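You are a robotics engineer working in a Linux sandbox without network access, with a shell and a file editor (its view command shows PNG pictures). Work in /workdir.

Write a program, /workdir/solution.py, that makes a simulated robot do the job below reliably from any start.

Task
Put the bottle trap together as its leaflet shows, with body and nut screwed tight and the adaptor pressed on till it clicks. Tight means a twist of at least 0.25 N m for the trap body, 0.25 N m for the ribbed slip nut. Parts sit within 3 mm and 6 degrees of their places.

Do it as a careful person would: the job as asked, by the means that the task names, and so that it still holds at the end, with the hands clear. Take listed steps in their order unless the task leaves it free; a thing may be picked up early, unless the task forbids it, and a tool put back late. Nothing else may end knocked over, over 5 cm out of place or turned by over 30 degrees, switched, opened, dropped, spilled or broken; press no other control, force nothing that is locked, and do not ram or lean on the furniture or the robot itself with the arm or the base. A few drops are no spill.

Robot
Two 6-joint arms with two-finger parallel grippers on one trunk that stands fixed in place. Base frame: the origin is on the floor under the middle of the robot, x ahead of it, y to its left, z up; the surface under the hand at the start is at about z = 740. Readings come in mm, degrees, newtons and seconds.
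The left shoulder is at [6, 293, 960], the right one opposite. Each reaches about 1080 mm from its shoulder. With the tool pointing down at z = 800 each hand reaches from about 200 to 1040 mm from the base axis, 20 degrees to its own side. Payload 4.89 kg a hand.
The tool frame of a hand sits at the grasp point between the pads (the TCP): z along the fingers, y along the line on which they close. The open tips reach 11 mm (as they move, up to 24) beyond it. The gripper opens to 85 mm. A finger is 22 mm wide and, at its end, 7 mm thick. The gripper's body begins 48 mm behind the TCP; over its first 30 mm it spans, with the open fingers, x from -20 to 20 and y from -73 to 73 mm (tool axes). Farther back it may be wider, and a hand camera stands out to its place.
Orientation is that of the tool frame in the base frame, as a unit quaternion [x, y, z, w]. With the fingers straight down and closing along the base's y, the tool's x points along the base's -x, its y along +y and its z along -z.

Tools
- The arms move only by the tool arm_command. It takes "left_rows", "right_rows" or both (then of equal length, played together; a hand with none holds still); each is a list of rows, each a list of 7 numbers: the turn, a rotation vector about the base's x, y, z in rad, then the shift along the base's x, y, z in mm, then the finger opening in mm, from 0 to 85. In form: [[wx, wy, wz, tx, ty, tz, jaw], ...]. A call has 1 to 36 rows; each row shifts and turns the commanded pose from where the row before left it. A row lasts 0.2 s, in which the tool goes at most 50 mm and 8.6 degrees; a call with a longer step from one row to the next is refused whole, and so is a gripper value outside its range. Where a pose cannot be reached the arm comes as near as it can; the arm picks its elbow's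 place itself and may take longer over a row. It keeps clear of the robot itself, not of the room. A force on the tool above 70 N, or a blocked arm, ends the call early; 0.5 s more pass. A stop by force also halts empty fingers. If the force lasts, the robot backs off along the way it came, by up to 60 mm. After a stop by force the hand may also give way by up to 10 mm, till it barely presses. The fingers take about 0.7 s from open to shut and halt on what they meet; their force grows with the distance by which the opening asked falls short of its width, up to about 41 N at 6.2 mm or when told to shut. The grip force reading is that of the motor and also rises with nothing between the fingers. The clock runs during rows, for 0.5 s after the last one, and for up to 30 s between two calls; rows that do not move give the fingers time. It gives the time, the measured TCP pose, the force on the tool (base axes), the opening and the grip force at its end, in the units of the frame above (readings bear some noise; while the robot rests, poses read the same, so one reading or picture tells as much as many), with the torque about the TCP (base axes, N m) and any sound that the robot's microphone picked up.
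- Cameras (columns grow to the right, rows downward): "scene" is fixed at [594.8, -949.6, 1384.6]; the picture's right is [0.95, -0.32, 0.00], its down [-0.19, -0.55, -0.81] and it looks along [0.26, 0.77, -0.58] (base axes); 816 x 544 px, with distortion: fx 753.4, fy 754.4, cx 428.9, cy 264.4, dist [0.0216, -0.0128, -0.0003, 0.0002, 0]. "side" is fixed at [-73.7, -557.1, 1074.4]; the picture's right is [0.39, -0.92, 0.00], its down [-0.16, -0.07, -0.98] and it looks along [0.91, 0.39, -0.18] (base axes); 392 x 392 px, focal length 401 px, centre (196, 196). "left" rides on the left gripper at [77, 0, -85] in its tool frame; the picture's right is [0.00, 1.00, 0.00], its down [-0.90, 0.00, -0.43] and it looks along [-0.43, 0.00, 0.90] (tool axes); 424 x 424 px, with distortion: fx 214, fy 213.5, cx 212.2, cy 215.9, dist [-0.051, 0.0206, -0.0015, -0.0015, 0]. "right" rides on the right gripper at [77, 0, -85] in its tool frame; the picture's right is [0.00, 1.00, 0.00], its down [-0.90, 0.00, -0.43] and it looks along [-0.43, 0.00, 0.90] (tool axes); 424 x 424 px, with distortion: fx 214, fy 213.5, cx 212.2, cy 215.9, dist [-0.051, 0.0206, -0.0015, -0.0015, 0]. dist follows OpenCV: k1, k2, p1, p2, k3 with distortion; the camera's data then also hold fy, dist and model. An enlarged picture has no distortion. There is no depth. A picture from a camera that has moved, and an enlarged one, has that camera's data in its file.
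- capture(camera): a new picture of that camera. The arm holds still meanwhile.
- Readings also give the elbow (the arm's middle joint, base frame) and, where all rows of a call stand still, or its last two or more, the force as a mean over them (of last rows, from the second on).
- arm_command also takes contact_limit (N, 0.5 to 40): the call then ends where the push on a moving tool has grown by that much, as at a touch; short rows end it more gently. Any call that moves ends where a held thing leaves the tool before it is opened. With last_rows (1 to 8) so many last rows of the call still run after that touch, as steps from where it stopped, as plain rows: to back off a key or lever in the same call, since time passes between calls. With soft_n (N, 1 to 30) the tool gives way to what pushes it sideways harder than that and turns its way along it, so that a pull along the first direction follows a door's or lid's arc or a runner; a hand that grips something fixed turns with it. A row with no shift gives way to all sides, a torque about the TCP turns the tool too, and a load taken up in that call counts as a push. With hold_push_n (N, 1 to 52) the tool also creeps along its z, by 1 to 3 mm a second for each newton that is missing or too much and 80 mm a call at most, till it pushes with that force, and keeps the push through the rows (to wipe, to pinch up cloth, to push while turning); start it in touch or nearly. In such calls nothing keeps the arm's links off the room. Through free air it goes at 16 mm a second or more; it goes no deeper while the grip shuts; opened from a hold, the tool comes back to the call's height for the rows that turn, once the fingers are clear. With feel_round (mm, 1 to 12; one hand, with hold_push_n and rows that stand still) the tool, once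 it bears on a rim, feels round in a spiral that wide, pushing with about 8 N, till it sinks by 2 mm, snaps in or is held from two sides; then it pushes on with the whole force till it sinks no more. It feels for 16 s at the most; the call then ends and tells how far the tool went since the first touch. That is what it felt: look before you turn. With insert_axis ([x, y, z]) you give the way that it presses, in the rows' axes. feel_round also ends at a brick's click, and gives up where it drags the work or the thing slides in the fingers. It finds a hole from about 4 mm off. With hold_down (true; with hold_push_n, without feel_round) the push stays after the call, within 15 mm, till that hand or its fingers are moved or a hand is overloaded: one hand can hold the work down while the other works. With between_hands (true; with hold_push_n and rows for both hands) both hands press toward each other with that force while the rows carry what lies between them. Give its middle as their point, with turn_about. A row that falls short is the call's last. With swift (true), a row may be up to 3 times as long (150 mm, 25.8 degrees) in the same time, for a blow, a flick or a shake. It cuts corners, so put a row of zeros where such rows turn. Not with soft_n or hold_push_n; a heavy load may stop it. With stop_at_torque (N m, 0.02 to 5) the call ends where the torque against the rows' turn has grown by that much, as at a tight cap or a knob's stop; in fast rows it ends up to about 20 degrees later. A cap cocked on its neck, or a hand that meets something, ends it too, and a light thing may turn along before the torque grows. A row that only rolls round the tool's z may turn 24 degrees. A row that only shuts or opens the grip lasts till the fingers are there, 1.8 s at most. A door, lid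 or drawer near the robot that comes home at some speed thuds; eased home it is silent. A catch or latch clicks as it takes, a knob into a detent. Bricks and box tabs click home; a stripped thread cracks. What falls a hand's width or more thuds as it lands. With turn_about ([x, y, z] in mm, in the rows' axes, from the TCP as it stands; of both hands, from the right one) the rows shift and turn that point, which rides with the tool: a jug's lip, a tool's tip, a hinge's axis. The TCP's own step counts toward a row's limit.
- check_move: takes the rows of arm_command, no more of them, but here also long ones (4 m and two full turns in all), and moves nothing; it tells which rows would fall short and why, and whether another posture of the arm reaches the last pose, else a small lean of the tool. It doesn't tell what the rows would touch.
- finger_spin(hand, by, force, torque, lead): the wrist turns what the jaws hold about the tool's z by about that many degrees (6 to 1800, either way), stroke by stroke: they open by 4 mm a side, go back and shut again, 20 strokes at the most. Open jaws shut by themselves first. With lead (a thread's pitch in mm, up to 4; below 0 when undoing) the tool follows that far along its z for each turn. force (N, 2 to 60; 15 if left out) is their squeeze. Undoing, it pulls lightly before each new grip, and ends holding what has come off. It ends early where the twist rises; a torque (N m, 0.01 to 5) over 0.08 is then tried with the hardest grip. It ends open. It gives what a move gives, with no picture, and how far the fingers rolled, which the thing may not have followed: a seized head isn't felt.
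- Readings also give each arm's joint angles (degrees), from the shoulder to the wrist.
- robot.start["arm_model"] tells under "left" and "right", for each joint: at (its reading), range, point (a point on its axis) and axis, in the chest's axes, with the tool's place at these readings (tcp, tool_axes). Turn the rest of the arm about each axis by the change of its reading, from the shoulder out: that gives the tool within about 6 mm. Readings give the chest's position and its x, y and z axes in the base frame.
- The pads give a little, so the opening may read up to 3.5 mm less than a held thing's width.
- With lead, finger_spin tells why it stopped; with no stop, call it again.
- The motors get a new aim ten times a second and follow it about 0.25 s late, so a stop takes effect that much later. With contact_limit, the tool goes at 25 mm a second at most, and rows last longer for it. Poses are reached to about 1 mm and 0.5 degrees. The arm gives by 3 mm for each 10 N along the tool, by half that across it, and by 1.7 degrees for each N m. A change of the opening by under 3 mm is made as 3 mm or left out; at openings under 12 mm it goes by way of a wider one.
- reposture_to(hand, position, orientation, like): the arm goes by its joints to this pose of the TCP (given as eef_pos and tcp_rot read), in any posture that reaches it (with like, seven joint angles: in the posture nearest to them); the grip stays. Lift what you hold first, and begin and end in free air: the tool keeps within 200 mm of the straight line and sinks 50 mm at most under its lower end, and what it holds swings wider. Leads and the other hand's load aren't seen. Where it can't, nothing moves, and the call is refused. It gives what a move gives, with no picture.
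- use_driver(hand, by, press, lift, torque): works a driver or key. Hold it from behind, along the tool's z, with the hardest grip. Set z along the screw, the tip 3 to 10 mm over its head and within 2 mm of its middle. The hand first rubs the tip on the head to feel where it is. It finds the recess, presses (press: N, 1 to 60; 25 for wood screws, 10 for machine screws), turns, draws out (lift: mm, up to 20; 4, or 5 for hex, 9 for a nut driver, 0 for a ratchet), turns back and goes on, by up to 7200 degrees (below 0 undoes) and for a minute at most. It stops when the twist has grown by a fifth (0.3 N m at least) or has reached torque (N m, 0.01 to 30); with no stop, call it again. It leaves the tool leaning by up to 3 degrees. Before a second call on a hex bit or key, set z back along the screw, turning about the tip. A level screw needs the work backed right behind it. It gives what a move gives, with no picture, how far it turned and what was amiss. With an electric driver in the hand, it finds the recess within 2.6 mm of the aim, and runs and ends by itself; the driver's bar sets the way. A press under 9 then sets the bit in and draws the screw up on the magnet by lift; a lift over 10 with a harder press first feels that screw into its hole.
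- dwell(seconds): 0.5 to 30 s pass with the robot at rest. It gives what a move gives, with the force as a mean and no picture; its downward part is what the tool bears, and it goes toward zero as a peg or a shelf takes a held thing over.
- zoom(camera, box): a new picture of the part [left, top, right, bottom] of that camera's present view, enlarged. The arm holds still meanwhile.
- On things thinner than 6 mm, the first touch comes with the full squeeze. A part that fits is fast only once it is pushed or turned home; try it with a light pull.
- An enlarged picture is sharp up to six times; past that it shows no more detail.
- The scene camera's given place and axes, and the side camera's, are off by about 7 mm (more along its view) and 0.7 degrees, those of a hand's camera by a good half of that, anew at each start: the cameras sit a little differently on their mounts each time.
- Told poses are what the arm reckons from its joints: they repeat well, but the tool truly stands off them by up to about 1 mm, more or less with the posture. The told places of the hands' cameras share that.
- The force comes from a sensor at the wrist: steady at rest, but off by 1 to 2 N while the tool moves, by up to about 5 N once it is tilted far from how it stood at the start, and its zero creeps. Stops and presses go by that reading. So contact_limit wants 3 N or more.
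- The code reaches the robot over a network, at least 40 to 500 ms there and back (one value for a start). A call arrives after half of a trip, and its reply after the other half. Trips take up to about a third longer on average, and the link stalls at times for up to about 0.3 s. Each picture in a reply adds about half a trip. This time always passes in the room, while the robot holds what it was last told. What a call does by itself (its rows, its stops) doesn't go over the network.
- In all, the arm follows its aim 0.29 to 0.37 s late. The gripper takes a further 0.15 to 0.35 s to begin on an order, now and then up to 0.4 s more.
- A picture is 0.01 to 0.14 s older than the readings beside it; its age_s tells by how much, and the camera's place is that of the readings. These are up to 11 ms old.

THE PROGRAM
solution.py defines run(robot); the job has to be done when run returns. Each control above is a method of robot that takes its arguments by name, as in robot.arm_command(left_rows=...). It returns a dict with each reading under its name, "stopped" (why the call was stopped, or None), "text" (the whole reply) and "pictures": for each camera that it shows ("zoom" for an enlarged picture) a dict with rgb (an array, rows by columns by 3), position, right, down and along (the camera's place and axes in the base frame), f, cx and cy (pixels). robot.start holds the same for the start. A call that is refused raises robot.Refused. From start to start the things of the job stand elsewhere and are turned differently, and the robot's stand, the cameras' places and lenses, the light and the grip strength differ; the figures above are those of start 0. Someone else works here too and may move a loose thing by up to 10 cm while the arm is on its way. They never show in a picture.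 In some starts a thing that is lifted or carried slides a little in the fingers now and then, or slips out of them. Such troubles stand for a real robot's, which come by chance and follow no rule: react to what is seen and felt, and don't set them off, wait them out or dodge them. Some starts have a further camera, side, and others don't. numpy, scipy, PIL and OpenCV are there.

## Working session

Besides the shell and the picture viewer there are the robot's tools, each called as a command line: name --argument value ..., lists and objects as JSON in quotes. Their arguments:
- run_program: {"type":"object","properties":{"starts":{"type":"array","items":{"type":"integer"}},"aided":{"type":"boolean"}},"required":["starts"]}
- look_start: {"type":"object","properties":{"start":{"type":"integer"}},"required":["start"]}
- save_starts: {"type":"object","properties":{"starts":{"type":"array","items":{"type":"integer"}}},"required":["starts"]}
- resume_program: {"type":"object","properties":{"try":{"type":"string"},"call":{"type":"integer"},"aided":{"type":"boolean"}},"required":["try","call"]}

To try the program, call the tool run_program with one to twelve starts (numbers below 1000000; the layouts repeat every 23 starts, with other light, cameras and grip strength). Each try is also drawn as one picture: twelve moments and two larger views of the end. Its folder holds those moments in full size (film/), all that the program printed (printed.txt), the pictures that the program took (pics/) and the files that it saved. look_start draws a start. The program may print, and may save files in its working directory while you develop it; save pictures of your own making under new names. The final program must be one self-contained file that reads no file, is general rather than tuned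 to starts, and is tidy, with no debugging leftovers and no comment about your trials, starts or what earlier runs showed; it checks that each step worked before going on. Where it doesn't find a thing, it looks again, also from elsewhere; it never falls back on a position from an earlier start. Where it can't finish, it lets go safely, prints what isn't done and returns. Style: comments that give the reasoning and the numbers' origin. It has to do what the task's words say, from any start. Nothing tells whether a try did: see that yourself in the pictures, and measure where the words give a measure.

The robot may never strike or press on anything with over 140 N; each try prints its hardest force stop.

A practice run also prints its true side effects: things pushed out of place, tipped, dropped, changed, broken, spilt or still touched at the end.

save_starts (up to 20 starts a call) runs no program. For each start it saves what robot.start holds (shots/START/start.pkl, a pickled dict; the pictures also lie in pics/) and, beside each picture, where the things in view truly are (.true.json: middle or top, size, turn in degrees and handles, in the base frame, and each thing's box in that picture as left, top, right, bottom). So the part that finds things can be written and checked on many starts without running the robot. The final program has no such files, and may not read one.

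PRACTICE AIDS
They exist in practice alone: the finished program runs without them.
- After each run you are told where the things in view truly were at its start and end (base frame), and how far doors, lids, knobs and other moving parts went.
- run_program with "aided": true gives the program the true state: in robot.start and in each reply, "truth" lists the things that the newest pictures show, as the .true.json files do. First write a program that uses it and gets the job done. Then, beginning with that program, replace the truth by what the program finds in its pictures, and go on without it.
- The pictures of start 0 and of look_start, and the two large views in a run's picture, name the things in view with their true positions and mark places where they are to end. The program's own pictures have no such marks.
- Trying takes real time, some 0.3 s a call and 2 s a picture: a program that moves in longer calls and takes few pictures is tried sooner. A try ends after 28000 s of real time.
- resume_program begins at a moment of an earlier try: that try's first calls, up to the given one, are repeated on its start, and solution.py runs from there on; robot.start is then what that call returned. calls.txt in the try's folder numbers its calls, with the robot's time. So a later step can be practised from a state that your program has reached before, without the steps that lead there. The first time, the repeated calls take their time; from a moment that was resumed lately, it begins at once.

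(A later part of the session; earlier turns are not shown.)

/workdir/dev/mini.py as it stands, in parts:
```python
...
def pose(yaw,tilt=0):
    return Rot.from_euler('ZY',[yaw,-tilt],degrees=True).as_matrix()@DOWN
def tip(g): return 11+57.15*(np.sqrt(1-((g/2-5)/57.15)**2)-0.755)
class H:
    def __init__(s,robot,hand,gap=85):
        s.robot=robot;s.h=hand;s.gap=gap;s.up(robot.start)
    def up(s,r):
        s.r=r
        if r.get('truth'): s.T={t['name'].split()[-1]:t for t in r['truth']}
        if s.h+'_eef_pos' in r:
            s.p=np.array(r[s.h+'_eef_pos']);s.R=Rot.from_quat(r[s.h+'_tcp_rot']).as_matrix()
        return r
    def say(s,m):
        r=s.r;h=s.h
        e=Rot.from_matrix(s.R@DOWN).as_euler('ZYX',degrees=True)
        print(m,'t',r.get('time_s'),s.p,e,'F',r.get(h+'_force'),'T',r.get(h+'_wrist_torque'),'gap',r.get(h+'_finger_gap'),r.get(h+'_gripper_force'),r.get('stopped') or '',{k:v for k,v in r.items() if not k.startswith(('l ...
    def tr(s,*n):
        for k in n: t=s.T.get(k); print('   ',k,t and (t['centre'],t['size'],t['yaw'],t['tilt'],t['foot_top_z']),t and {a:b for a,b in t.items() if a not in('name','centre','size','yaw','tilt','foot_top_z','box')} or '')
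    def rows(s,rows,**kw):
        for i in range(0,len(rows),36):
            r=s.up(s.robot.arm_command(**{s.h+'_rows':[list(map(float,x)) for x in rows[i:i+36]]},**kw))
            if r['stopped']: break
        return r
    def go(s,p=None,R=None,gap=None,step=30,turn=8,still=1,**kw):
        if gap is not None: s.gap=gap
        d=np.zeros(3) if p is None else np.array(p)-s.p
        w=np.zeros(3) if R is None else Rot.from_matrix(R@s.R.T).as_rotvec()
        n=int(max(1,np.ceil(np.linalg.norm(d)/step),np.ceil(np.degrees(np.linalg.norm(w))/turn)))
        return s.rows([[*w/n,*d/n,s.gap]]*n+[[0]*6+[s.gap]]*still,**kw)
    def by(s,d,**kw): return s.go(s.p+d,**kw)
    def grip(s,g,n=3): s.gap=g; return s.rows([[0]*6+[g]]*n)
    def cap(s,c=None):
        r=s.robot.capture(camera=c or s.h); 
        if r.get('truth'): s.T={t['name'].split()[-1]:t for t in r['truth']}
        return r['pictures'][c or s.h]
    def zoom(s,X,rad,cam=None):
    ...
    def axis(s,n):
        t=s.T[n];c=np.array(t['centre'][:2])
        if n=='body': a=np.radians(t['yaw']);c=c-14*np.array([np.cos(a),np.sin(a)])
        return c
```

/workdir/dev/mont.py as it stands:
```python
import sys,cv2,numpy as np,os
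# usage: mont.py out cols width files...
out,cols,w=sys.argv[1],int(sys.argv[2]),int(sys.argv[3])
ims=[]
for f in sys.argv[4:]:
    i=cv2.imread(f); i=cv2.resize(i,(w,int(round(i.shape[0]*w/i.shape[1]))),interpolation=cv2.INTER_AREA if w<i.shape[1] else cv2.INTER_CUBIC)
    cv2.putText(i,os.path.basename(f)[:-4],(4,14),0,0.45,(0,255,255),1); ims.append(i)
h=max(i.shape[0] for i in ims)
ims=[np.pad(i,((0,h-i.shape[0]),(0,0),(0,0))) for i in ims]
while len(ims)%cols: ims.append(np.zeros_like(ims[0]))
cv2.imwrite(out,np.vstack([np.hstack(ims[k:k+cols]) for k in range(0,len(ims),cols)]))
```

View /workdir/dev/m1.png

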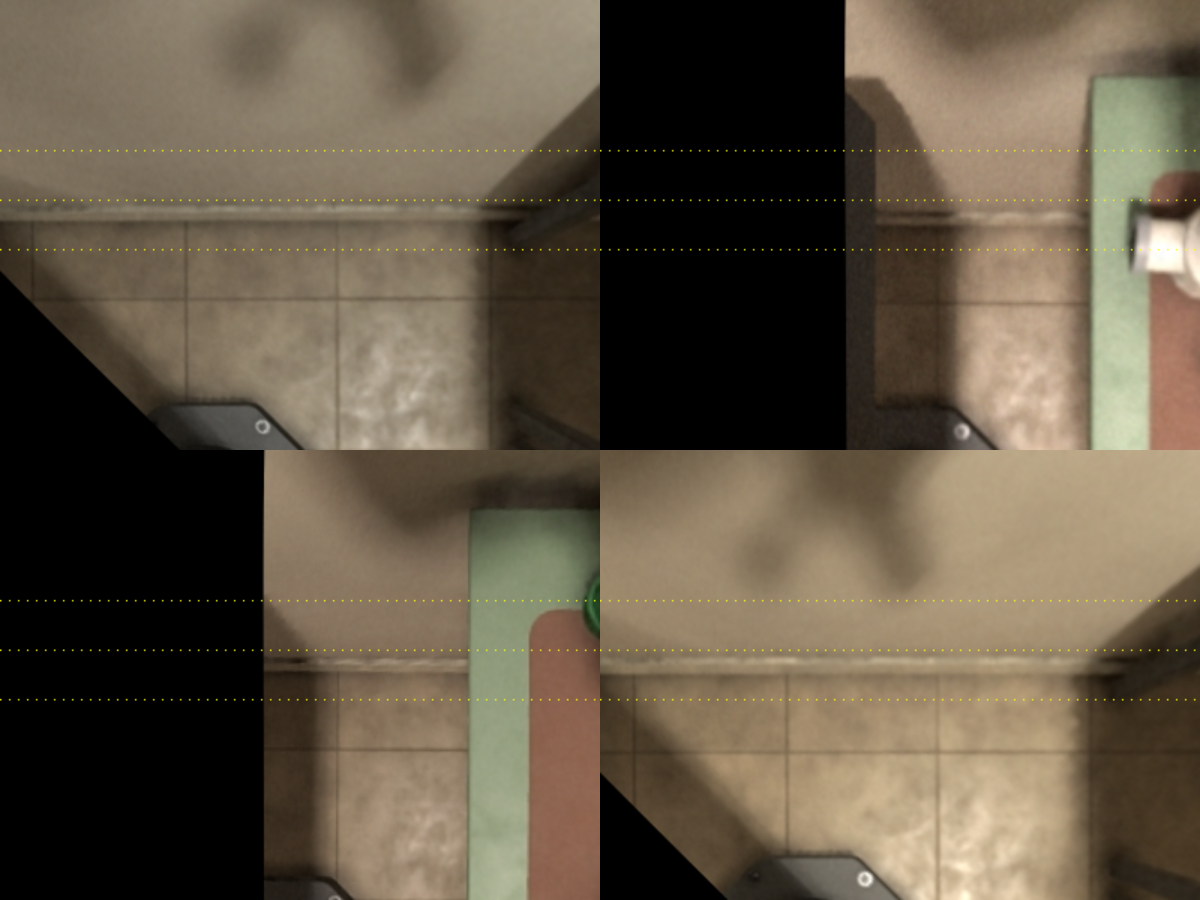

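```bash
cd /workdir; R=runs/005_start10; ls $R/pics | grep png | tr '\n' ' '; python3 dev/mont.py dev/m1.png 7 260 $R/pics/*zoom.png
```

```text
000_left.png 000_right.png 000_scene.png 000_side.png 006_zoom.png 009_zoom.png 012_zoom.png 017_zoom.png 019_zoom.png 022_zoom.png 027_zoom.png 030_zoom.png 033_zoom.png 038_zoom.png 041_zoom.png 044_zoom.png 049_zoom.png 052_zoom.png 054_zoom.png 057_zoom.png 059_zoom.png 064_zoom.png 066_zoom.png 070_zoom.png 075_zoom.png 077_zoom.png 080_zoom.png 085_zoom.png 087_zoom.png 090_zoom.png 096_zoom.png 100_zoom.png 105_zoom.png 109_zoom.png 114_zoom.png 119_zoom.png 120_right.png 
```

View /workdir/dev/m1.png

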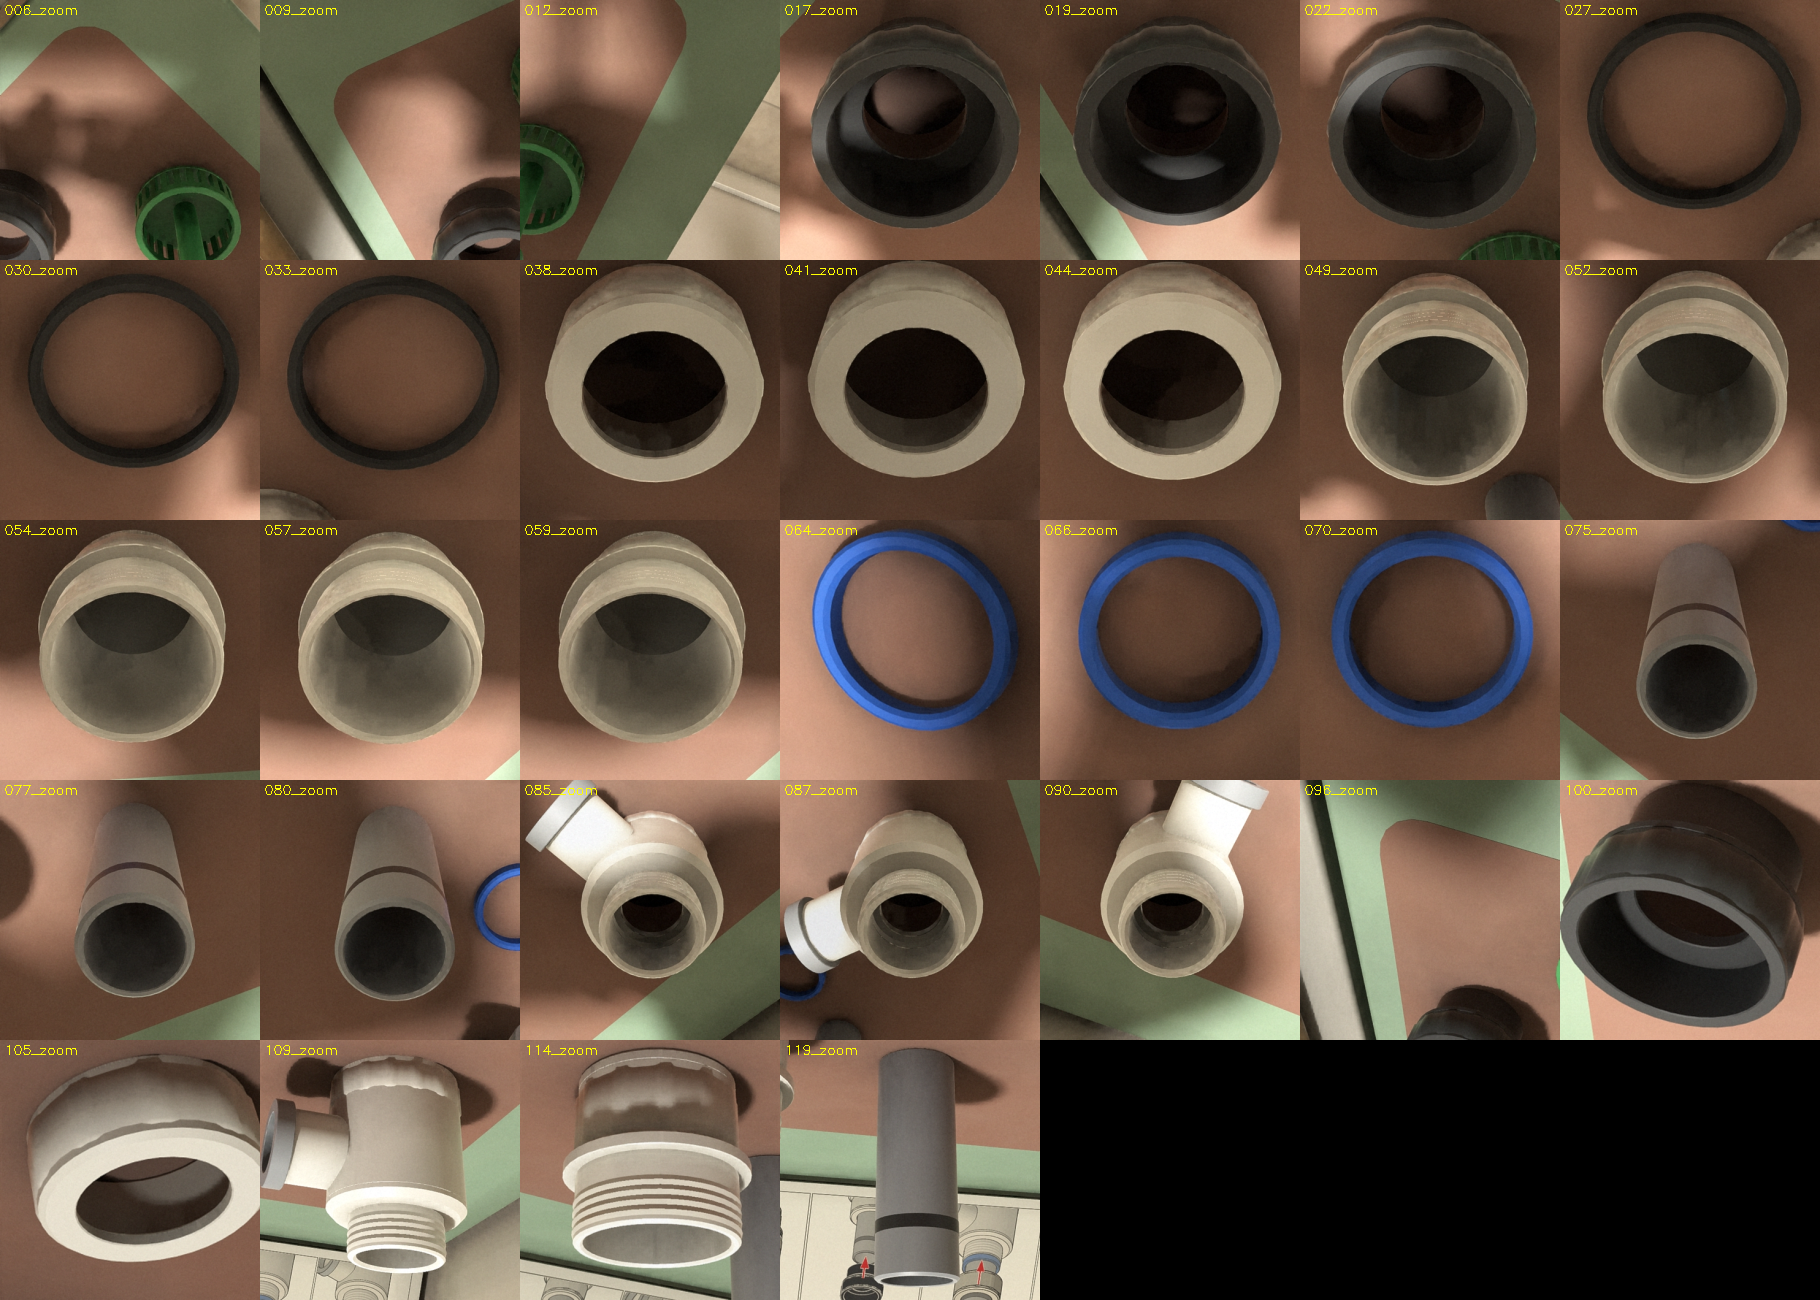

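```bash
cd /workdir; python3 - <<'E'
s=open('dev/mini.py').read()
s=s.replace("print(m,'t'","log(m,'t'").replace("print('   ',k","log('   ',k").replace("('left_','right_','chest')","('left_','right_','chest','right joints','left joints')")
s=s.replace("class H:","def log(*a):\n    with open('log.txt','a') as f: print(*a,file=f)\nclass H:")
s=s.replace("s.robot=robot;s.h=hand;","s.robot=robot;s.T={};s.h=hand;")
s+='''    def exact(s,p,R):
        for i in range(3):
            s.go(p,R,still=1)
            if np.linalg.norm(s.p-p)<.3: break
'''
open('dev/mini.py','w').write(s)
E
cat dev/mini.py - > solution.py <<'E'
import pickle,time
def run(robot):
    sc=robot.start['pictures']['scene']
    l=H(robot,'left');l.go([300,120,1100]);l.say('left')
    h=H(robot,'right');out=[]
    h.go([720,-440,900],pose(-45))
    for g in (85,60,40,10):
        h.go([720,-440,772],gap=g,still=3);h.by([0,0,-28],step=1,contact_limit=4);h.say('touch %d %.1f'%(g,tip(g)));h.up(robot.dwell(seconds=0.6));h.say('dw')
    h.go([720,-440,900],gap=40)
    h.go([*h.axis('sieve'),900],pose(0));h.cap('scene');a=h.axis('sieve');h.tr('sieve')
    for yaw in (-70,70,0):
        h.go([*a,850],pose(yaw),gap=85,still=2);out.append(('sieve',h.zoom([*a,785],42)))
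    h.exact([*a,818],pose(0));h.grip(30);h.grip(0);h.say('sieve gripped');h.by([0,0,80]);h.say('lifted');h.cap();h.tr('sieve')
    b=h.axis('bowl');h.exact([*b,880],pose(0));h.cap();h.by([0,0,-66],step=3,contact_limit=5);h.say('sieve down');h.cap();h.tr('sieve','bowl')
    h.grip(30);h.go([*b,880],gap=75);h.cap();h.tr('sieve','bowl')
    a=h.axis('seal');h.go([*a,880]);h.exact([*a,740+tip(55)+1],pose(0));h.say('at seal')
    for g in (64,60,57,54,50):
        h.grip(g);h.say('seal %d'%g);h.zoom([*a,745],42);h.tr('seal')
    h.by([0,0,30]);h.say('up');h.zoom([*a,775],42);h.zoom([*a,775],60,sc);h.tr('seal')
    pickle.dump(out,open('geo2.pkl','wb'))
E
```

```text
(no output)
```

run_program --starts '[10]' --aided true

```text
start 10: the program ran to its end; ended at 92 s after 53 calls; force stops 0; side effects: none; picture: runs/006_start10/film.png
truly, at the start (base frame, mm): trap bowl middle [797.0, -414.0, 768.0], turned -71.0 degrees; scrap sieve middle [583.0, -282.0, 775.0], turned 129.0 degrees; bowl seal middle [727.0, -220.0, 743.0], turned 43.0 degrees; inlet tube middle [876.0, -376.0, 785.0], turned -144.0 degrees; tube washer middle [834.0, -330.0, 743.0], turned 124.0 degrees; trap body middle [870.0, -246.0, 780.0], turned -133.0 degrees; ribbed slip nut middle [788.0, -172.0, 752.0], turned 37.0 degrees; waste adaptor middle [647.0, -338.0, 758.0], turned -67.0 degrees; wooden linen tray middle [608.0, -566.0, 751.0], turned -135.0 degrees; hand towel middle [410.0, -668.0, 760.0], its own corners [[505.0, -706.0, 741.0], [473.0, -614.0, 741.0], [255.0, -668.0, 741.0], [425.0, -650.0, 768.0]], 24% lying open
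truly, at the end (base frame, mm): trap bowl middle [789.0, -423.0, 768.0], turned -71.0 degrees; scrap sieve middle [789.0, -423.0, 779.0], turned 129.0 degrees; bowl seal middle [726.0, -221.0, 743.0], turned 45.0 degrees; inlet tube middle [876.0, -376.0, 785.0], turned -144.0 degrees; tube washer middle [834.0, -330.0, 743.0], turned 124.0 degrees; trap body middle [870.0, -246.0, 780.0], turned -133.0 degrees; ribbed slip nut middle [788.0, -172.0, 752.0], turned 37.0 degrees; waste adaptor middle [647.0, -338.0, 758.0], turned -67.0 degrees; wooden linen tray middle [608.0, -566.0, 751.0], turned -135.0 degrees
```

```bash
cd /workdir; R=$(ls -d runs/* | tail -1); cat $R/log.txt; python3 dev/mont.py dev/m1.png 5 340 $(ls $R/pics/*.png | tail -11 | grep -v xx)
```

```text
left t 2.7 [ 300.1  120.  1099.9] [ 0.    0.   -0.11] F [0.8, 0.4, 0.1] T [-0.04, 0.13, 0.01] gap 85.2 0.0  
touch 85 11.0 t 11.9 [ 720.6 -439.7  761.9] [-45.03  -0.21   0.09] F [-0.8, -0.3, 1.3] T [0.05, -0.18, 0.0] gap 85.2 0.6 stopped in row 15 (right hand): the force on the tool changed by as much as was asked; the commanded pose now lies on the row's line, as far along as the tool got {'stopped in row 15 (right hand)': "the force on the tool changed by as much as was asked; the commanded pose now lies on the row's line, as far along as the tool got"}
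dw t 13.3 [ 720.6 -439.7  761.9] [-45.03  -0.17   0.19] F [-0.7, 0.2, 0.0] T [-0.02, -0.1, 0.01] gap 85.2 0.0  
touch 60 19.2 t 16.9 [ 719.9 -440.4  769.4] [-45.03  -0.19   0.45] F [-1.0, -0.8, 0.3] T [0.11, -0.16, 0.01] gap 60.3 0.0 stopped in row 5 (right hand): the force on the tool changed by as much as was asked; the commanded pose now lies on the row's line, as far along as the tool got {'stopped in row 5 (right hand)': "the force on the tool changed by as much as was asked; the commanded pose now lies on the row's line, as far along as the tool got"}
dw t 18.4 [ 719.9 -440.3  769.4] [-45.03  -0.23   0.34] F [-0.8, -0.7, 0.3] T [0.09, -0.15, 0.01] gap 60.3 0.7  
touch 40 23.0 t 23.4 [ 720.  -440.   762.8] [-45.03   0.19   0.17] F [-0.6, -0.5, 0.5] T [0.07, -0.02, 0.0] gap 40.5 0.1 stopped in row 13 (right hand): the force on the tool changed by as much as was asked; the commanded pose now lies on the row's line, as far along as the tool got {'stopped in row 13 (right hand)': "the force on the tool changed by as much as was asked; the commanded pose now lies on the row's line, as far along as the tool got"}
dw t 24.8 [ 720.  -440.   762.8] [-45.03   0.19   0.17] F [-0.3, -0.5, 0.4] T [0.05, -0.01, 0.0] gap 40.5 0.2  
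touch 10 25.0 t 29.4 [ 719.8 -439.9  764.6] [-45.03   0.19   0.17] F [-0.6, -0.2, 0.5] T [0.02, -0.06, 0.01] gap 10.5 0.4 stopped in row 10 (right hand): the force on the tool changed by as much as was asked; the commanded pose now lies on the row's line, as far along as the tool got {'stopped in row 10 (right hand)': "the force on the tool changed by as much as was asked; the commanded pose now lies on the row's line, as far along as the tool got"}
dw t 30.8 [ 719.8 -440.   764.7] [-45.03   0.19   0.17] F [-0.5, -0.3, -0.1] T [0.05, -0.07, 0.02] gap 10.5 0.0  
    sieve ([583.0, -282.0, 775.0], [44.0, 44.0, 70.0], 129.0, 0, [740.0, 810.0]) 
sieve gripped t 56.8 [ 583.3 -282.1  817. ] [-0.11  0.11 -0.11] F [-1.2, 0.2, -0.1] T [-0.02, -0.17, 0.02] gap 16.8 28.7  
lifted t 58.5 [ 583.1 -282.   897.3] [-0.11  0.23 -0.11] F [0.0, 0.3, -0.7] T [-0.05, -0.02, 0.02] gap 16.8 28.4  
    sieve ([583.0, -282.0, 855.0], [44.0, 44.0, 70.0], 129.0, 0, [820.0, 890.0]) 
sieve down t 69.0 [ 789.1 -422.7  821. ] [-0.11 -0.   -0.23] F [-0.7, 0.0, 0.8] T [-0.03, -0.12, 0.02] gap 16.8 28.8 stopped in row 23 (right hand): the force on the tool changed by as much as was asked; the commanded pose now lies on the row's line, as far along as the tool got {'stopped in row 23 (right hand)': "the force on the tool changed by as much as was asked; the commanded pose now lies on the row's line, as far along as the tool got"}
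    sieve ([789.0, -423.0, 779.0], [44.0, 44.0, 70.0], 129.0, 0, [744.0, 814.0]) 
    bowl ([789.0, -423.0, 768.0], [59.0, 59.0, 56.0], -71.0, 0, [740.0, 796.0]) 
    sieve ([789.0, -423.0, 779.0], [44.0, 44.0, 70.0], 129.0, 0, [744.0, 814.0]) 
    bowl ([789.0, -423.0, 768.0], [59.0, 59.0, 56.0], -71.0, 0, [740.0, 796.0]) 
at seal t 78.6 [ 727.  -220.2  761.3] [-0.11  0.11 -0.  ] F [-0.3, -0.5, 0.1] T [0.07, -0.04, 0.03] gap 75.6 0.1  
seal 64 t 80.5 [ 727.  -220.2  761.3] [-0.11  0.11 -0.  ] F [-0.5, -0.4, 0.4] T [0.05, -0.07, 0.03] gap 64.5 0.1  
    seal ([727.0, -220.0, 743.0], [59.0, 59.0, 7.0], 43.0, 0, [740.0, 747.0]) 
seal 60 t 82.9 [ 727.  -220.2  761.3] [-0.11  0.11 -0.  ] F [-0.4, -0.5, 0.1] T [0.07, -0.05, 0.03] gap 60.3 0.1  
    seal ([727.0, -220.0, 743.0], [59.0, 59.0, 7.0], 43.0, 0, [740.0, 747.0]) 
seal 57 t 84.9 [ 727.  -220.2  761.4] [-0.11  0.11 -0.  ] F [-0.5, -0.3, 0.4] T [0.02, -0.05, 0.03] gap 57.9 0.7  
    seal ([726.0, -221.0, 744.0], [59.0, 59.0, 7.0], 44.0, 0, [740.0, 747.0]) 
seal 54 t 87.3 [ 727.  -220.2  761.4] [-0.11  0.11 -0.  ] F [-0.4, -0.3, 0.4] T [0.03, -0.06, 0.02] gap 54.3 0.7  
    seal ([727.0, -221.0, 744.0], [59.0, 59.0, 7.0], 44.0, 0, [740.0, 747.0]) 
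seal 50 t 89.6 [ 727.  -220.2  761.4] [-0.11  0.11 -0.  ] F [-0.8, -0.3, 0.8] T [0.05, -0.1, 0.02] gap 50.7 0.9  
    seal ([726.0, -221.0, 744.0], [59.0, 59.0, 7.0], 45.0, 0, [740.0, 747.0]) 
up t 91.4 [ 726.7 -220.3  790.7] [-0.11  0.11 -0.  ] F [-0.3, 0.0, -0.7] T [-0.02, -0.06, 0.01] gap 50.4 0.1  
    seal ([726.0, -221.0, 743.0], [59.0, 59.0, 7.0], 45.0, 0, [740.0, 747.0]) 
```

View /workdir/dev/m1.png

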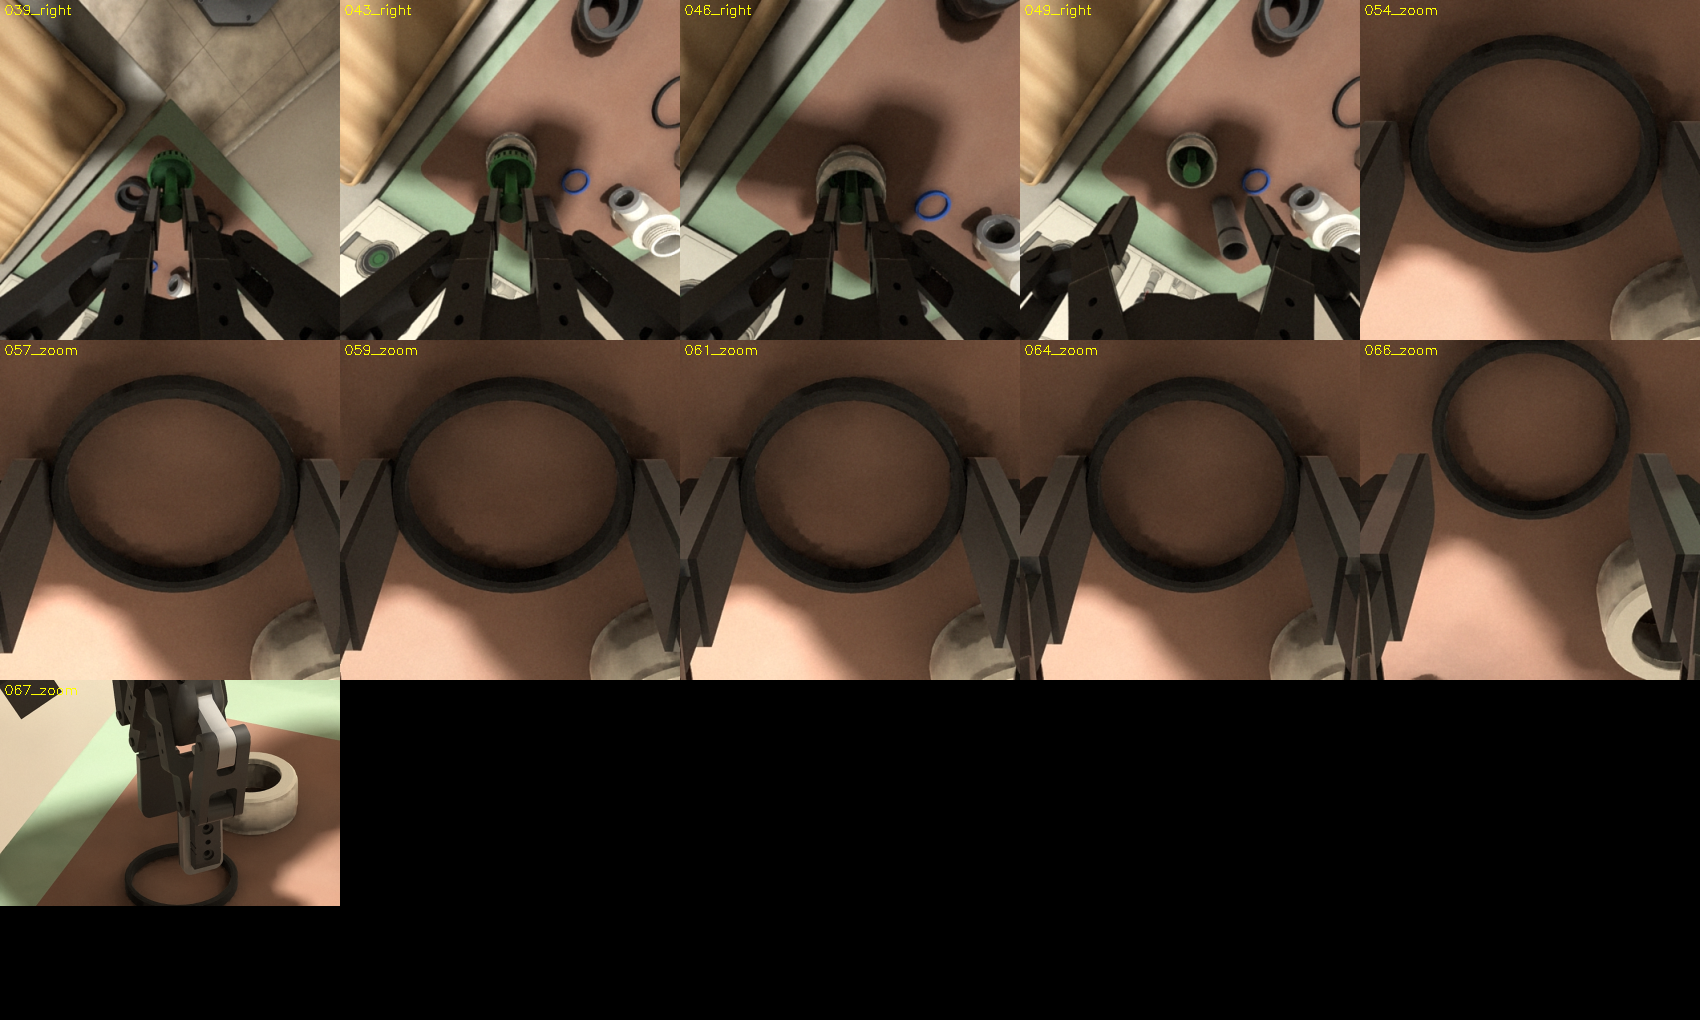

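```bash
cd /workdir; python3 - <<'E'
s=open('dev/mini.py').read()
s=s.replace("'left joints')","'left joints','stopped')").replace("r.get('stopped') or ''","(r.get('stopped') or '')[:90]")
open('dev/mini.py','w').write(s)
E
sed -n 30,40p runs/006_start10/calls.txt | cut -c1-100
cat dev/mini.py - > solution.py <<'E'
def run(robot):
    h=H(robot,'right',20);sc=h.cap('scene');h.tr('sieve','bowl')
    a=h.axis('seal');off=np.array([0,-26.5]);h.go([*(a+off),880],pose(0));h.exact([*(a+off),768],pose(0));h.say('at seal')
    h.grip(0);h.say('gripped');h.zoom([*a,745],42);h.tr('seal')
    h.by([0,0,30],step=5);h.say('up');h.zoom([*a,775],42);h.zoom([*a,775],60,sc);h.tr('seal')
    off=h.p[:2]-h.axis('seal');log(off)
    h.by([0,0,90]);b=h.axis('bowl');h.go([*(b+off),888]);h.exact([*(b+off),830],pose(0));h.zoom([*b,795],42);h.tr('seal','bowl')
    h.by([0,0,-14],step=1,contact_limit=4);h.say('down');h.zoom([*b,795],42);h.zoom([*b,790],50,sc);h.tr('seal','bowl')
    h.grip(13);h.say('open');h.zoom([*b,790],50,sc);h.tr('seal','bowl')
    h.by([0,0,60]);h.zoom([*b,785],42);h.zoom([*b,790],50,sc);h.tr('seal','bowl')
    a=h.axis('body');h.go([*a,900],pose(-45+90-90),gap=60);h.exact([*a,828],pose(-45));h.grip(0);h.say('body neck');h.zoom([*a,795],60)
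    h.by([0,0,110],step=15);h.cap();h.tr('body');off=h.p[:2]-h.axis('body');log(off);b=h.axis('bowl')
    h.go([*(b+off),938]);h.exact([*(b+off),890],pose(-45));h.cap();h.tr('body','bowl')
    h.by([0,0,-25],step=1,contact_limit=6);h.say('down');h.zoom([*b,800],70,sc);h.tr('body','seal','bowl')
E
```

```text
30 58.8 s capture
31 61.9 s arm_command
32 63.2 s arm_command
33 63.5 s capture
34 69.0 s arm_command
35 69.3 s capture
36 71.4 s arm_command
37 73.5 s arm_command
38 73.8 s capture
39 76.7 s arm_command
40 78.6 s arm_command
```

resume_program --try "runs/006_start10" --call 36 --aided true

```text
start 10: the program ran to its end; ended at 126 s after 38 calls; force stops 0; side effects: trap body is still touched; picture: runs/007_start10/film.png
truly, at the start (base frame, mm): trap bowl middle [797.0, -414.0, 768.0], turned -71.0 degrees; scrap sieve middle [583.0, -282.0, 775.0], turned 129.0 degrees; bowl seal middle [727.0, -220.0, 743.0], turned 43.0 degrees; inlet tube middle [876.0, -376.0, 785.0], turned -144.0 degrees; tube washer middle [834.0, -330.0, 743.0], turned 124.0 degrees; trap body middle [870.0, -246.0, 780.0], turned -133.0 degrees; ribbed slip nut middle [788.0, -172.0, 752.0], turned 37.0 degrees; waste adaptor middle [647.0, -338.0, 758.0], turned -67.0 degrees; wooden linen tray middle [608.0, -566.0, 751.0], turned -135.0 degrees; hand towel middle [410.0, -668.0, 760.0], its own corners [[505.0, -706.0, 741.0], [473.0, -614.0, 741.0], [255.0, -668.0, 741.0], [425.0, -650.0, 768.0]], 24% lying open
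truly, at the end (base frame, mm): trap bowl middle [778.0, -370.0, 768.0], turned -76.0 degrees; scrap sieve middle [777.0, -370.0, 779.0], turned 122.0 degrees; bowl seal middle [778.0, -370.0, 778.0], turned 42.0 degrees; inlet tube middle [876.0, -376.0, 785.0], turned -144.0 degrees; tube washer middle [834.0, -330.0, 743.0], turned 124.0 degrees; trap body middle [768.0, -380.0, 827.0], turned -133.0 degrees; ribbed slip nut middle [788.0, -172.0, 752.0], turned 37.0 degrees; waste adaptor middle [647.0, -338.0, 758.0], turned -67.0 degrees; wooden linen tray middle [608.0, -566.0, 751.0], turned -135.0 degrees; leaflet middle [1079.0, -551.0, 873.0], turned -135.0 degrees
```

```bash
cd /workdir; R=$(ls -d runs/* | tail -1); cat $R/log.txt; python3 dev/mont.py dev/m1.png 5 340 $(ls $R/pics/*.png | tail -13 | grep -v xx)
```

```text
    sieve ([789.0, -423.0, 779.0], [44.0, 44.0, 70.0], 129.0, 0, [744.0, 814.0]) 
    bowl ([789.0, -423.0, 768.0], [59.0, 59.0, 56.0], -71.0, 0, [740.0, 796.0]) 
at seal t 77.6 [ 727.2 -246.6  768.1] [ 0.46  0.12 -0.23] F [-0.8, 0.2, 0.2] T [-0.02, -0.1, 0.03] gap 20.4 0.1  
gripped t 79.5 [ 727.2 -246.6  768.2] [ 0.46  0.12 -0.23] F [-1.0, -0.2, 0.1] T [0.03, -0.14, 0.02] gap 5.1 27.1  
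    seal ([726.0, -220.0, 744.0], [59.0, 59.0, 7.0], 43.0, 1, [740.0, 748.0]) 
up t 82.3 [ 727.1 -245.9  797.9] [ 0.46  0.12 -0.23] F [-1.2, 0.0, -1.1] T [0.0, -0.16, 0.0] gap 5.1 27.3  
    seal ([726.0, -219.0, 774.0], [59.0, 59.0, 7.0], 43.0, 1, [770.0, 778.0]) 
[  1.1 -26.9]
    seal ([777.0, -371.0, 806.0], [59.0, 59.0, 7.0], 43.0, 1, [801.0, 810.0]) 
    bowl ([777.0, -371.0, 768.0], [59.0, 59.0, 56.0], -77.0, 0, [740.0, 796.0]) 
down t 95.2 [ 777.9 -398.3  820.4] [-0.11  0.34  0.46] F [-0.4, -0.1, 0.7] T [0.01, -0.09, 0.03] gap 5.7 27.2 stopped in row 13 (right hand): the force on the tool changed by as much as was asked; the 
    seal ([777.0, -371.0, 798.0], [59.0, 59.0, 7.0], 43.0, 3, [792.0, 803.0]) 
    bowl ([777.0, -371.0, 768.0], [59.0, 59.0, 56.0], -77.0, 0, [740.0, 796.0]) 
open t 97.7 [ 777.9 -398.3  820.4] [-0.11  0.34  0.46] F [-0.8, -0.3, -0.1] T [0.02, -0.11, 0.03] gap 12.9 0.0  
    seal ([777.0, -371.0, 792.0], [59.0, 59.0, 7.0], 41.0, 12, [781.0, 803.0]) 
    bowl ([777.0, -370.0, 768.0], [59.0, 59.0, 56.0], -77.0, 0, [740.0, 796.0]) 
    seal ([777.0, -371.0, 792.0], [59.0, 59.0, 7.0], 41.0, 12, [781.0, 803.0]) 
    bowl ([777.0, -370.0, 768.0], [59.0, 59.0, 56.0], -77.0, 0, [740.0, 796.0]) 
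body neck t 109.8 [ 879.2 -235.8  827.7] [-44.77  -0.17   0.19] F [-1.1, -0.5, -0.5] T [0.05, -0.18, 0.01] gap 38.7 28.7  
    body ([869.0, -247.0, 890.0], [87.0, 59.0, 80.0], -134.0, 1, [850.0, 931.0]) 
[1.07 1.23]
    body ([769.0, -380.0, 842.0], [87.0, 59.0, 80.0], -133.0, 0, [802.0, 883.0]) 
    bowl ([777.0, -370.0, 768.0], [59.0, 59.0, 56.0], -77.0, 0, [740.0, 796.0]) 
down t 125.0 [ 778.3 -369.3  874.9] [-44.77  -0.26  -0.02] F [-0.6, -0.4, 0.7] T [0.07, -0.08, 0.0] gap 38.7 28.8 stopped in row 20 (right hand): the force on the tool changed by as much as was asked; the 
    body ([768.0, -380.0, 827.0], [87.0, 59.0, 80.0], -133.0, 0, [787.0, 868.0]) 
    seal ([778.0, -370.0, 778.0], [59.0, 59.0, 7.0], 42.0, 0, [774.0, 781.0]) 
    bowl ([778.0, -370.0, 768.0], [59.0, 59.0, 56.0], -76.0, 0, [740.0, 796.0]) 
```

View /workdir/dev/m1.png

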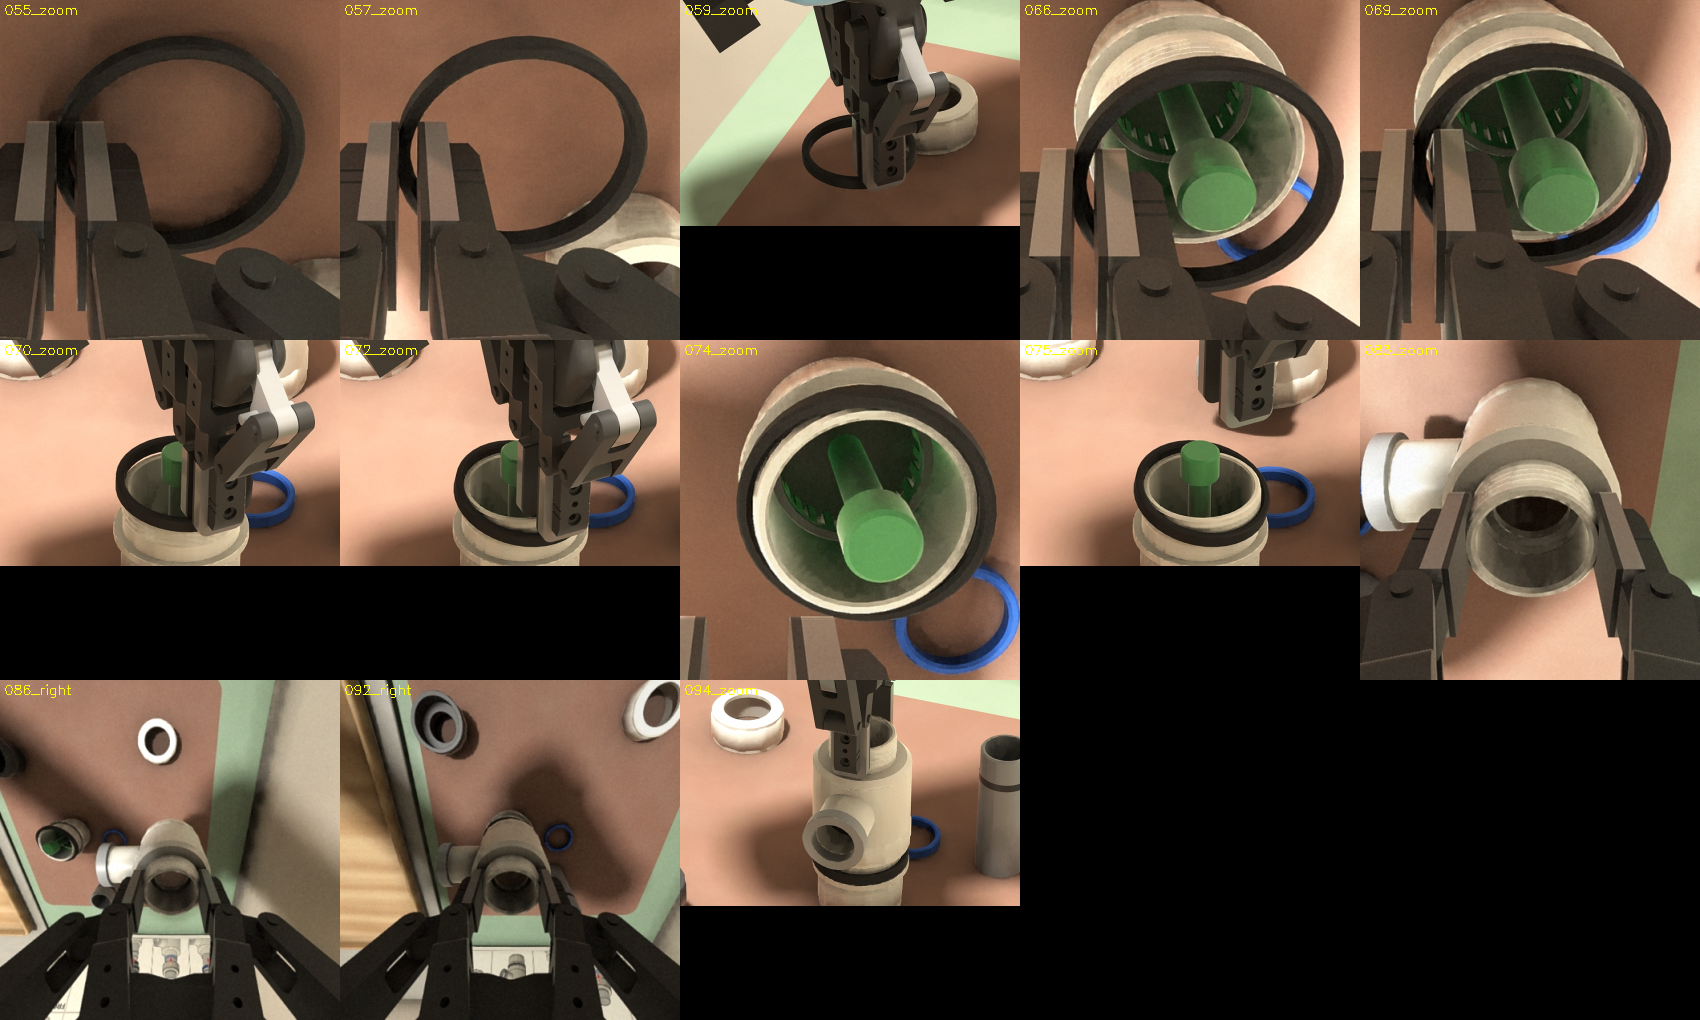

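```bash
cd /workdir; tail -3 runs/007_start10/calls.txt
cat dev/mini.py - > solution.py <<'E'
def spin(h,deg,step=12,**kw):
    n=int(np.ceil(abs(deg)/step));return h.rows([[0,0,np.radians(deg/n),0,0,0,h.gap]]*n,**kw)
def run(robot):
    h=H(robot,'right',0);h.up(robot.dwell(seconds=.5));sc=h.cap('scene');h.say('start');b=h.axis('bowl')
    for k in range(5):
        for j in range(1 if k==0 else 3):
            r=spin(h,-100,hold_push_n=15,stop_at_torque=0.4);h.say('turn');h.cap();h.tr('body','bowl')
            if r['stopped']: break
        if r['stopped']: break
        h.grip(48);h.say('open');spin(h,300,24);h.grip(0);h.say('regrip')
    h.up(robot.dwell(seconds=.5));h.say('end');h.zoom([*b,800],70,sc);h.tr('body','seal','bowl')
E
```

```text
72 120.1 s capture
73 125.0 s arm_command
74 125.3 s zoom
```

resume_program --try "runs/007_start10" --call 74 --aided true

```text
start 10: the program ran to its end; ended at 143 s after 11 calls; force stops 0; side effects: none; picture: runs/008_start10/film.png
truly, at the start (base frame, mm): trap bowl middle [797.0, -414.0, 768.0], turned -71.0 degrees; scrap sieve middle [583.0, -282.0, 775.0], turned 129.0 degrees; bowl seal middle [727.0, -220.0, 743.0], turned 43.0 degrees; inlet tube middle [876.0, -376.0, 785.0], turned -144.0 degrees; tube washer middle [834.0, -330.0, 743.0], turned 124.0 degrees; trap body middle [870.0, -246.0, 780.0], turned -133.0 degrees; ribbed slip nut middle [788.0, -172.0, 752.0], turned 37.0 degrees; waste adaptor middle [647.0, -338.0, 758.0], turned -67.0 degrees; wooden linen tray middle [608.0, -566.0, 751.0], turned -135.0 degrees; hand towel middle [410.0, -668.0, 760.0], its own corners [[505.0, -706.0, 741.0], [473.0, -614.0, 741.0], [255.0, -668.0, 741.0], [425.0,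 -650.0, 768.0]], 24% lying open
truly, at the end (base frame, mm): trap bowl middle [759.0, -318.0, 768.0], turned 80.0 degrees; scrap sieve middle [759.0, -317.0, 779.0], turned -80.0 degrees; bowl seal middle [758.0, -318.0, 777.0], turned -163.0 degrees; inlet tube middle [876.0, -376.0, 785.0], turned -144.0 degrees; tube washer middle [834.0, -330.0, 743.0], turned 124.0 degrees; trap body middle [763.0, -332.0, 826.0], turned -72.0 degrees; ribbed slip nut middle [788.0, -172.0, 752.0], turned 37.0 degrees; waste adaptor middle [647.0, -338.0, 758.0], turned -67.0 degrees; wooden linen tray middle [608.0, -566.0, 751.0], turned -135.0 degrees; leaflet middle [1079.0, -551.0, 873.0], turned -135.0 degrees
```

```bash
cd /workdir; R=$(ls -d runs/* | tail -1); cut -c1-330 $R/log.txt | sed 's/\[87.0, 59.0, 80.0\], //; s/\[59.0, 59.0, 56.0\], //; s/\.0\b//g'
```

```text
start t 126.2 [ 778.4 -369.   877.8] [-45.13  -0.11   0.04] F [-0.3, -0.1, 0.2] T [-0.01, -0.04, 0.01] gap 38.7 28.5  
turn t 129.4 [ 779.1 -368.7  876.8] [-144.98   -0.1     0.33] F [-1.3, -0.5, 14.3] T [0.04, 0.05, 0.05] gap 38.7 29  
    body ([771, -358, 826], 125, 0, [786, 866]) 
    bowl ([779, -369, 768], -80, 0, [740, 796]) 
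open t 132 [ 779.3 -368.8  876.9] [-145.2    -0.07    0.22] F [-0.6, -0.3, 0.7] T [0.03, -0.09, 0.02] gap 48 0  
regrip t 137.7 [ 778.8 -369.7  873.1] [155.63   0.     0.  ] F [0.5, -1.3, 7.8] T [0.07, 0.01, 0] gap 0 18.8  
turn t 140.3 [ 778.6 -369.2  872.2] [78.55 -0.56  0.14] F [-0.7, 0.2, -0.2] T [-0.03, -0.11, 0.02] gap 0 23.9 stopped in row 9 (right hand): the held thing left the tool; the commanded pose is now the 
    body ([763, -332, 826], -72, 0, [786, 866]) 
    bowl ([759, -318, 768], 80, 0, [740, 796]) 
end t 142.1 [ 778.8 -369.1  873.3] [78.39 -0.48  0.05] F [-0.7, 0.1, 0] T [-0.01, -0.09, 0] gap 0 23.1  
    body ([763, -332, 826], -72, 0, [786, 866]) 
    seal ([758, -318, 777], [59, 59, 7], -163, 0, [774, 781]) 
    bowl ([759, -318, 768], 80, 0, [740, 796]) 
```

```bash
cd /workdir; R=$(ls -d runs/* | tail -1); tail -14 $R/calls.txt | tr '\n' ';'; ls $R/film $R/pics | grep png | tail -24 | tr '\n' ' '; python3 - <<E
import cv2,glob,numpy as np
ims=[cv2.putText(cv2.resize(cv2.imread(f)[220:400,380:560],None,fx=1.6,fy=1.6),f[-11:],(2,12),0,.45,(0,255,255)) for f in sorted(glob.glob('$R/film/*.png'))]
print(cv2.imread(sorted(glob.glob('$R/film/*.png'))[0]).shape)
cv2.imwrite('dev/m1.png',np.vstack([np.hstack(ims[:6]),np.hstack(ims[6:])]))
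E
```

```text
72 120.1 s capture;73 124.5 s arm_command;74 124.8 s zoom;75 126.2 s dwell;76 126.5 s capture;77 129.4 s arm_command;78 129.8 s capture;79 132.0 s arm_command;80 135.6 s arm_command;81 137.7 s arm_command;82 140.3 s arm_command;83 140.6 s capture;84 142.1 s dwell;85 142.4 s zoom;00_69s.png 01_76s.png 02_82s.png 03_89s.png 04_95s.png 05_100s.png 06_113s.png 07_120s.png 08_126s.png 09_127s.png 10_136s.png 11_143s.png 096_zoom.png 099_scene.png 101_right.png 107_right.png 109_zoom.png (400, 640, 3)
```

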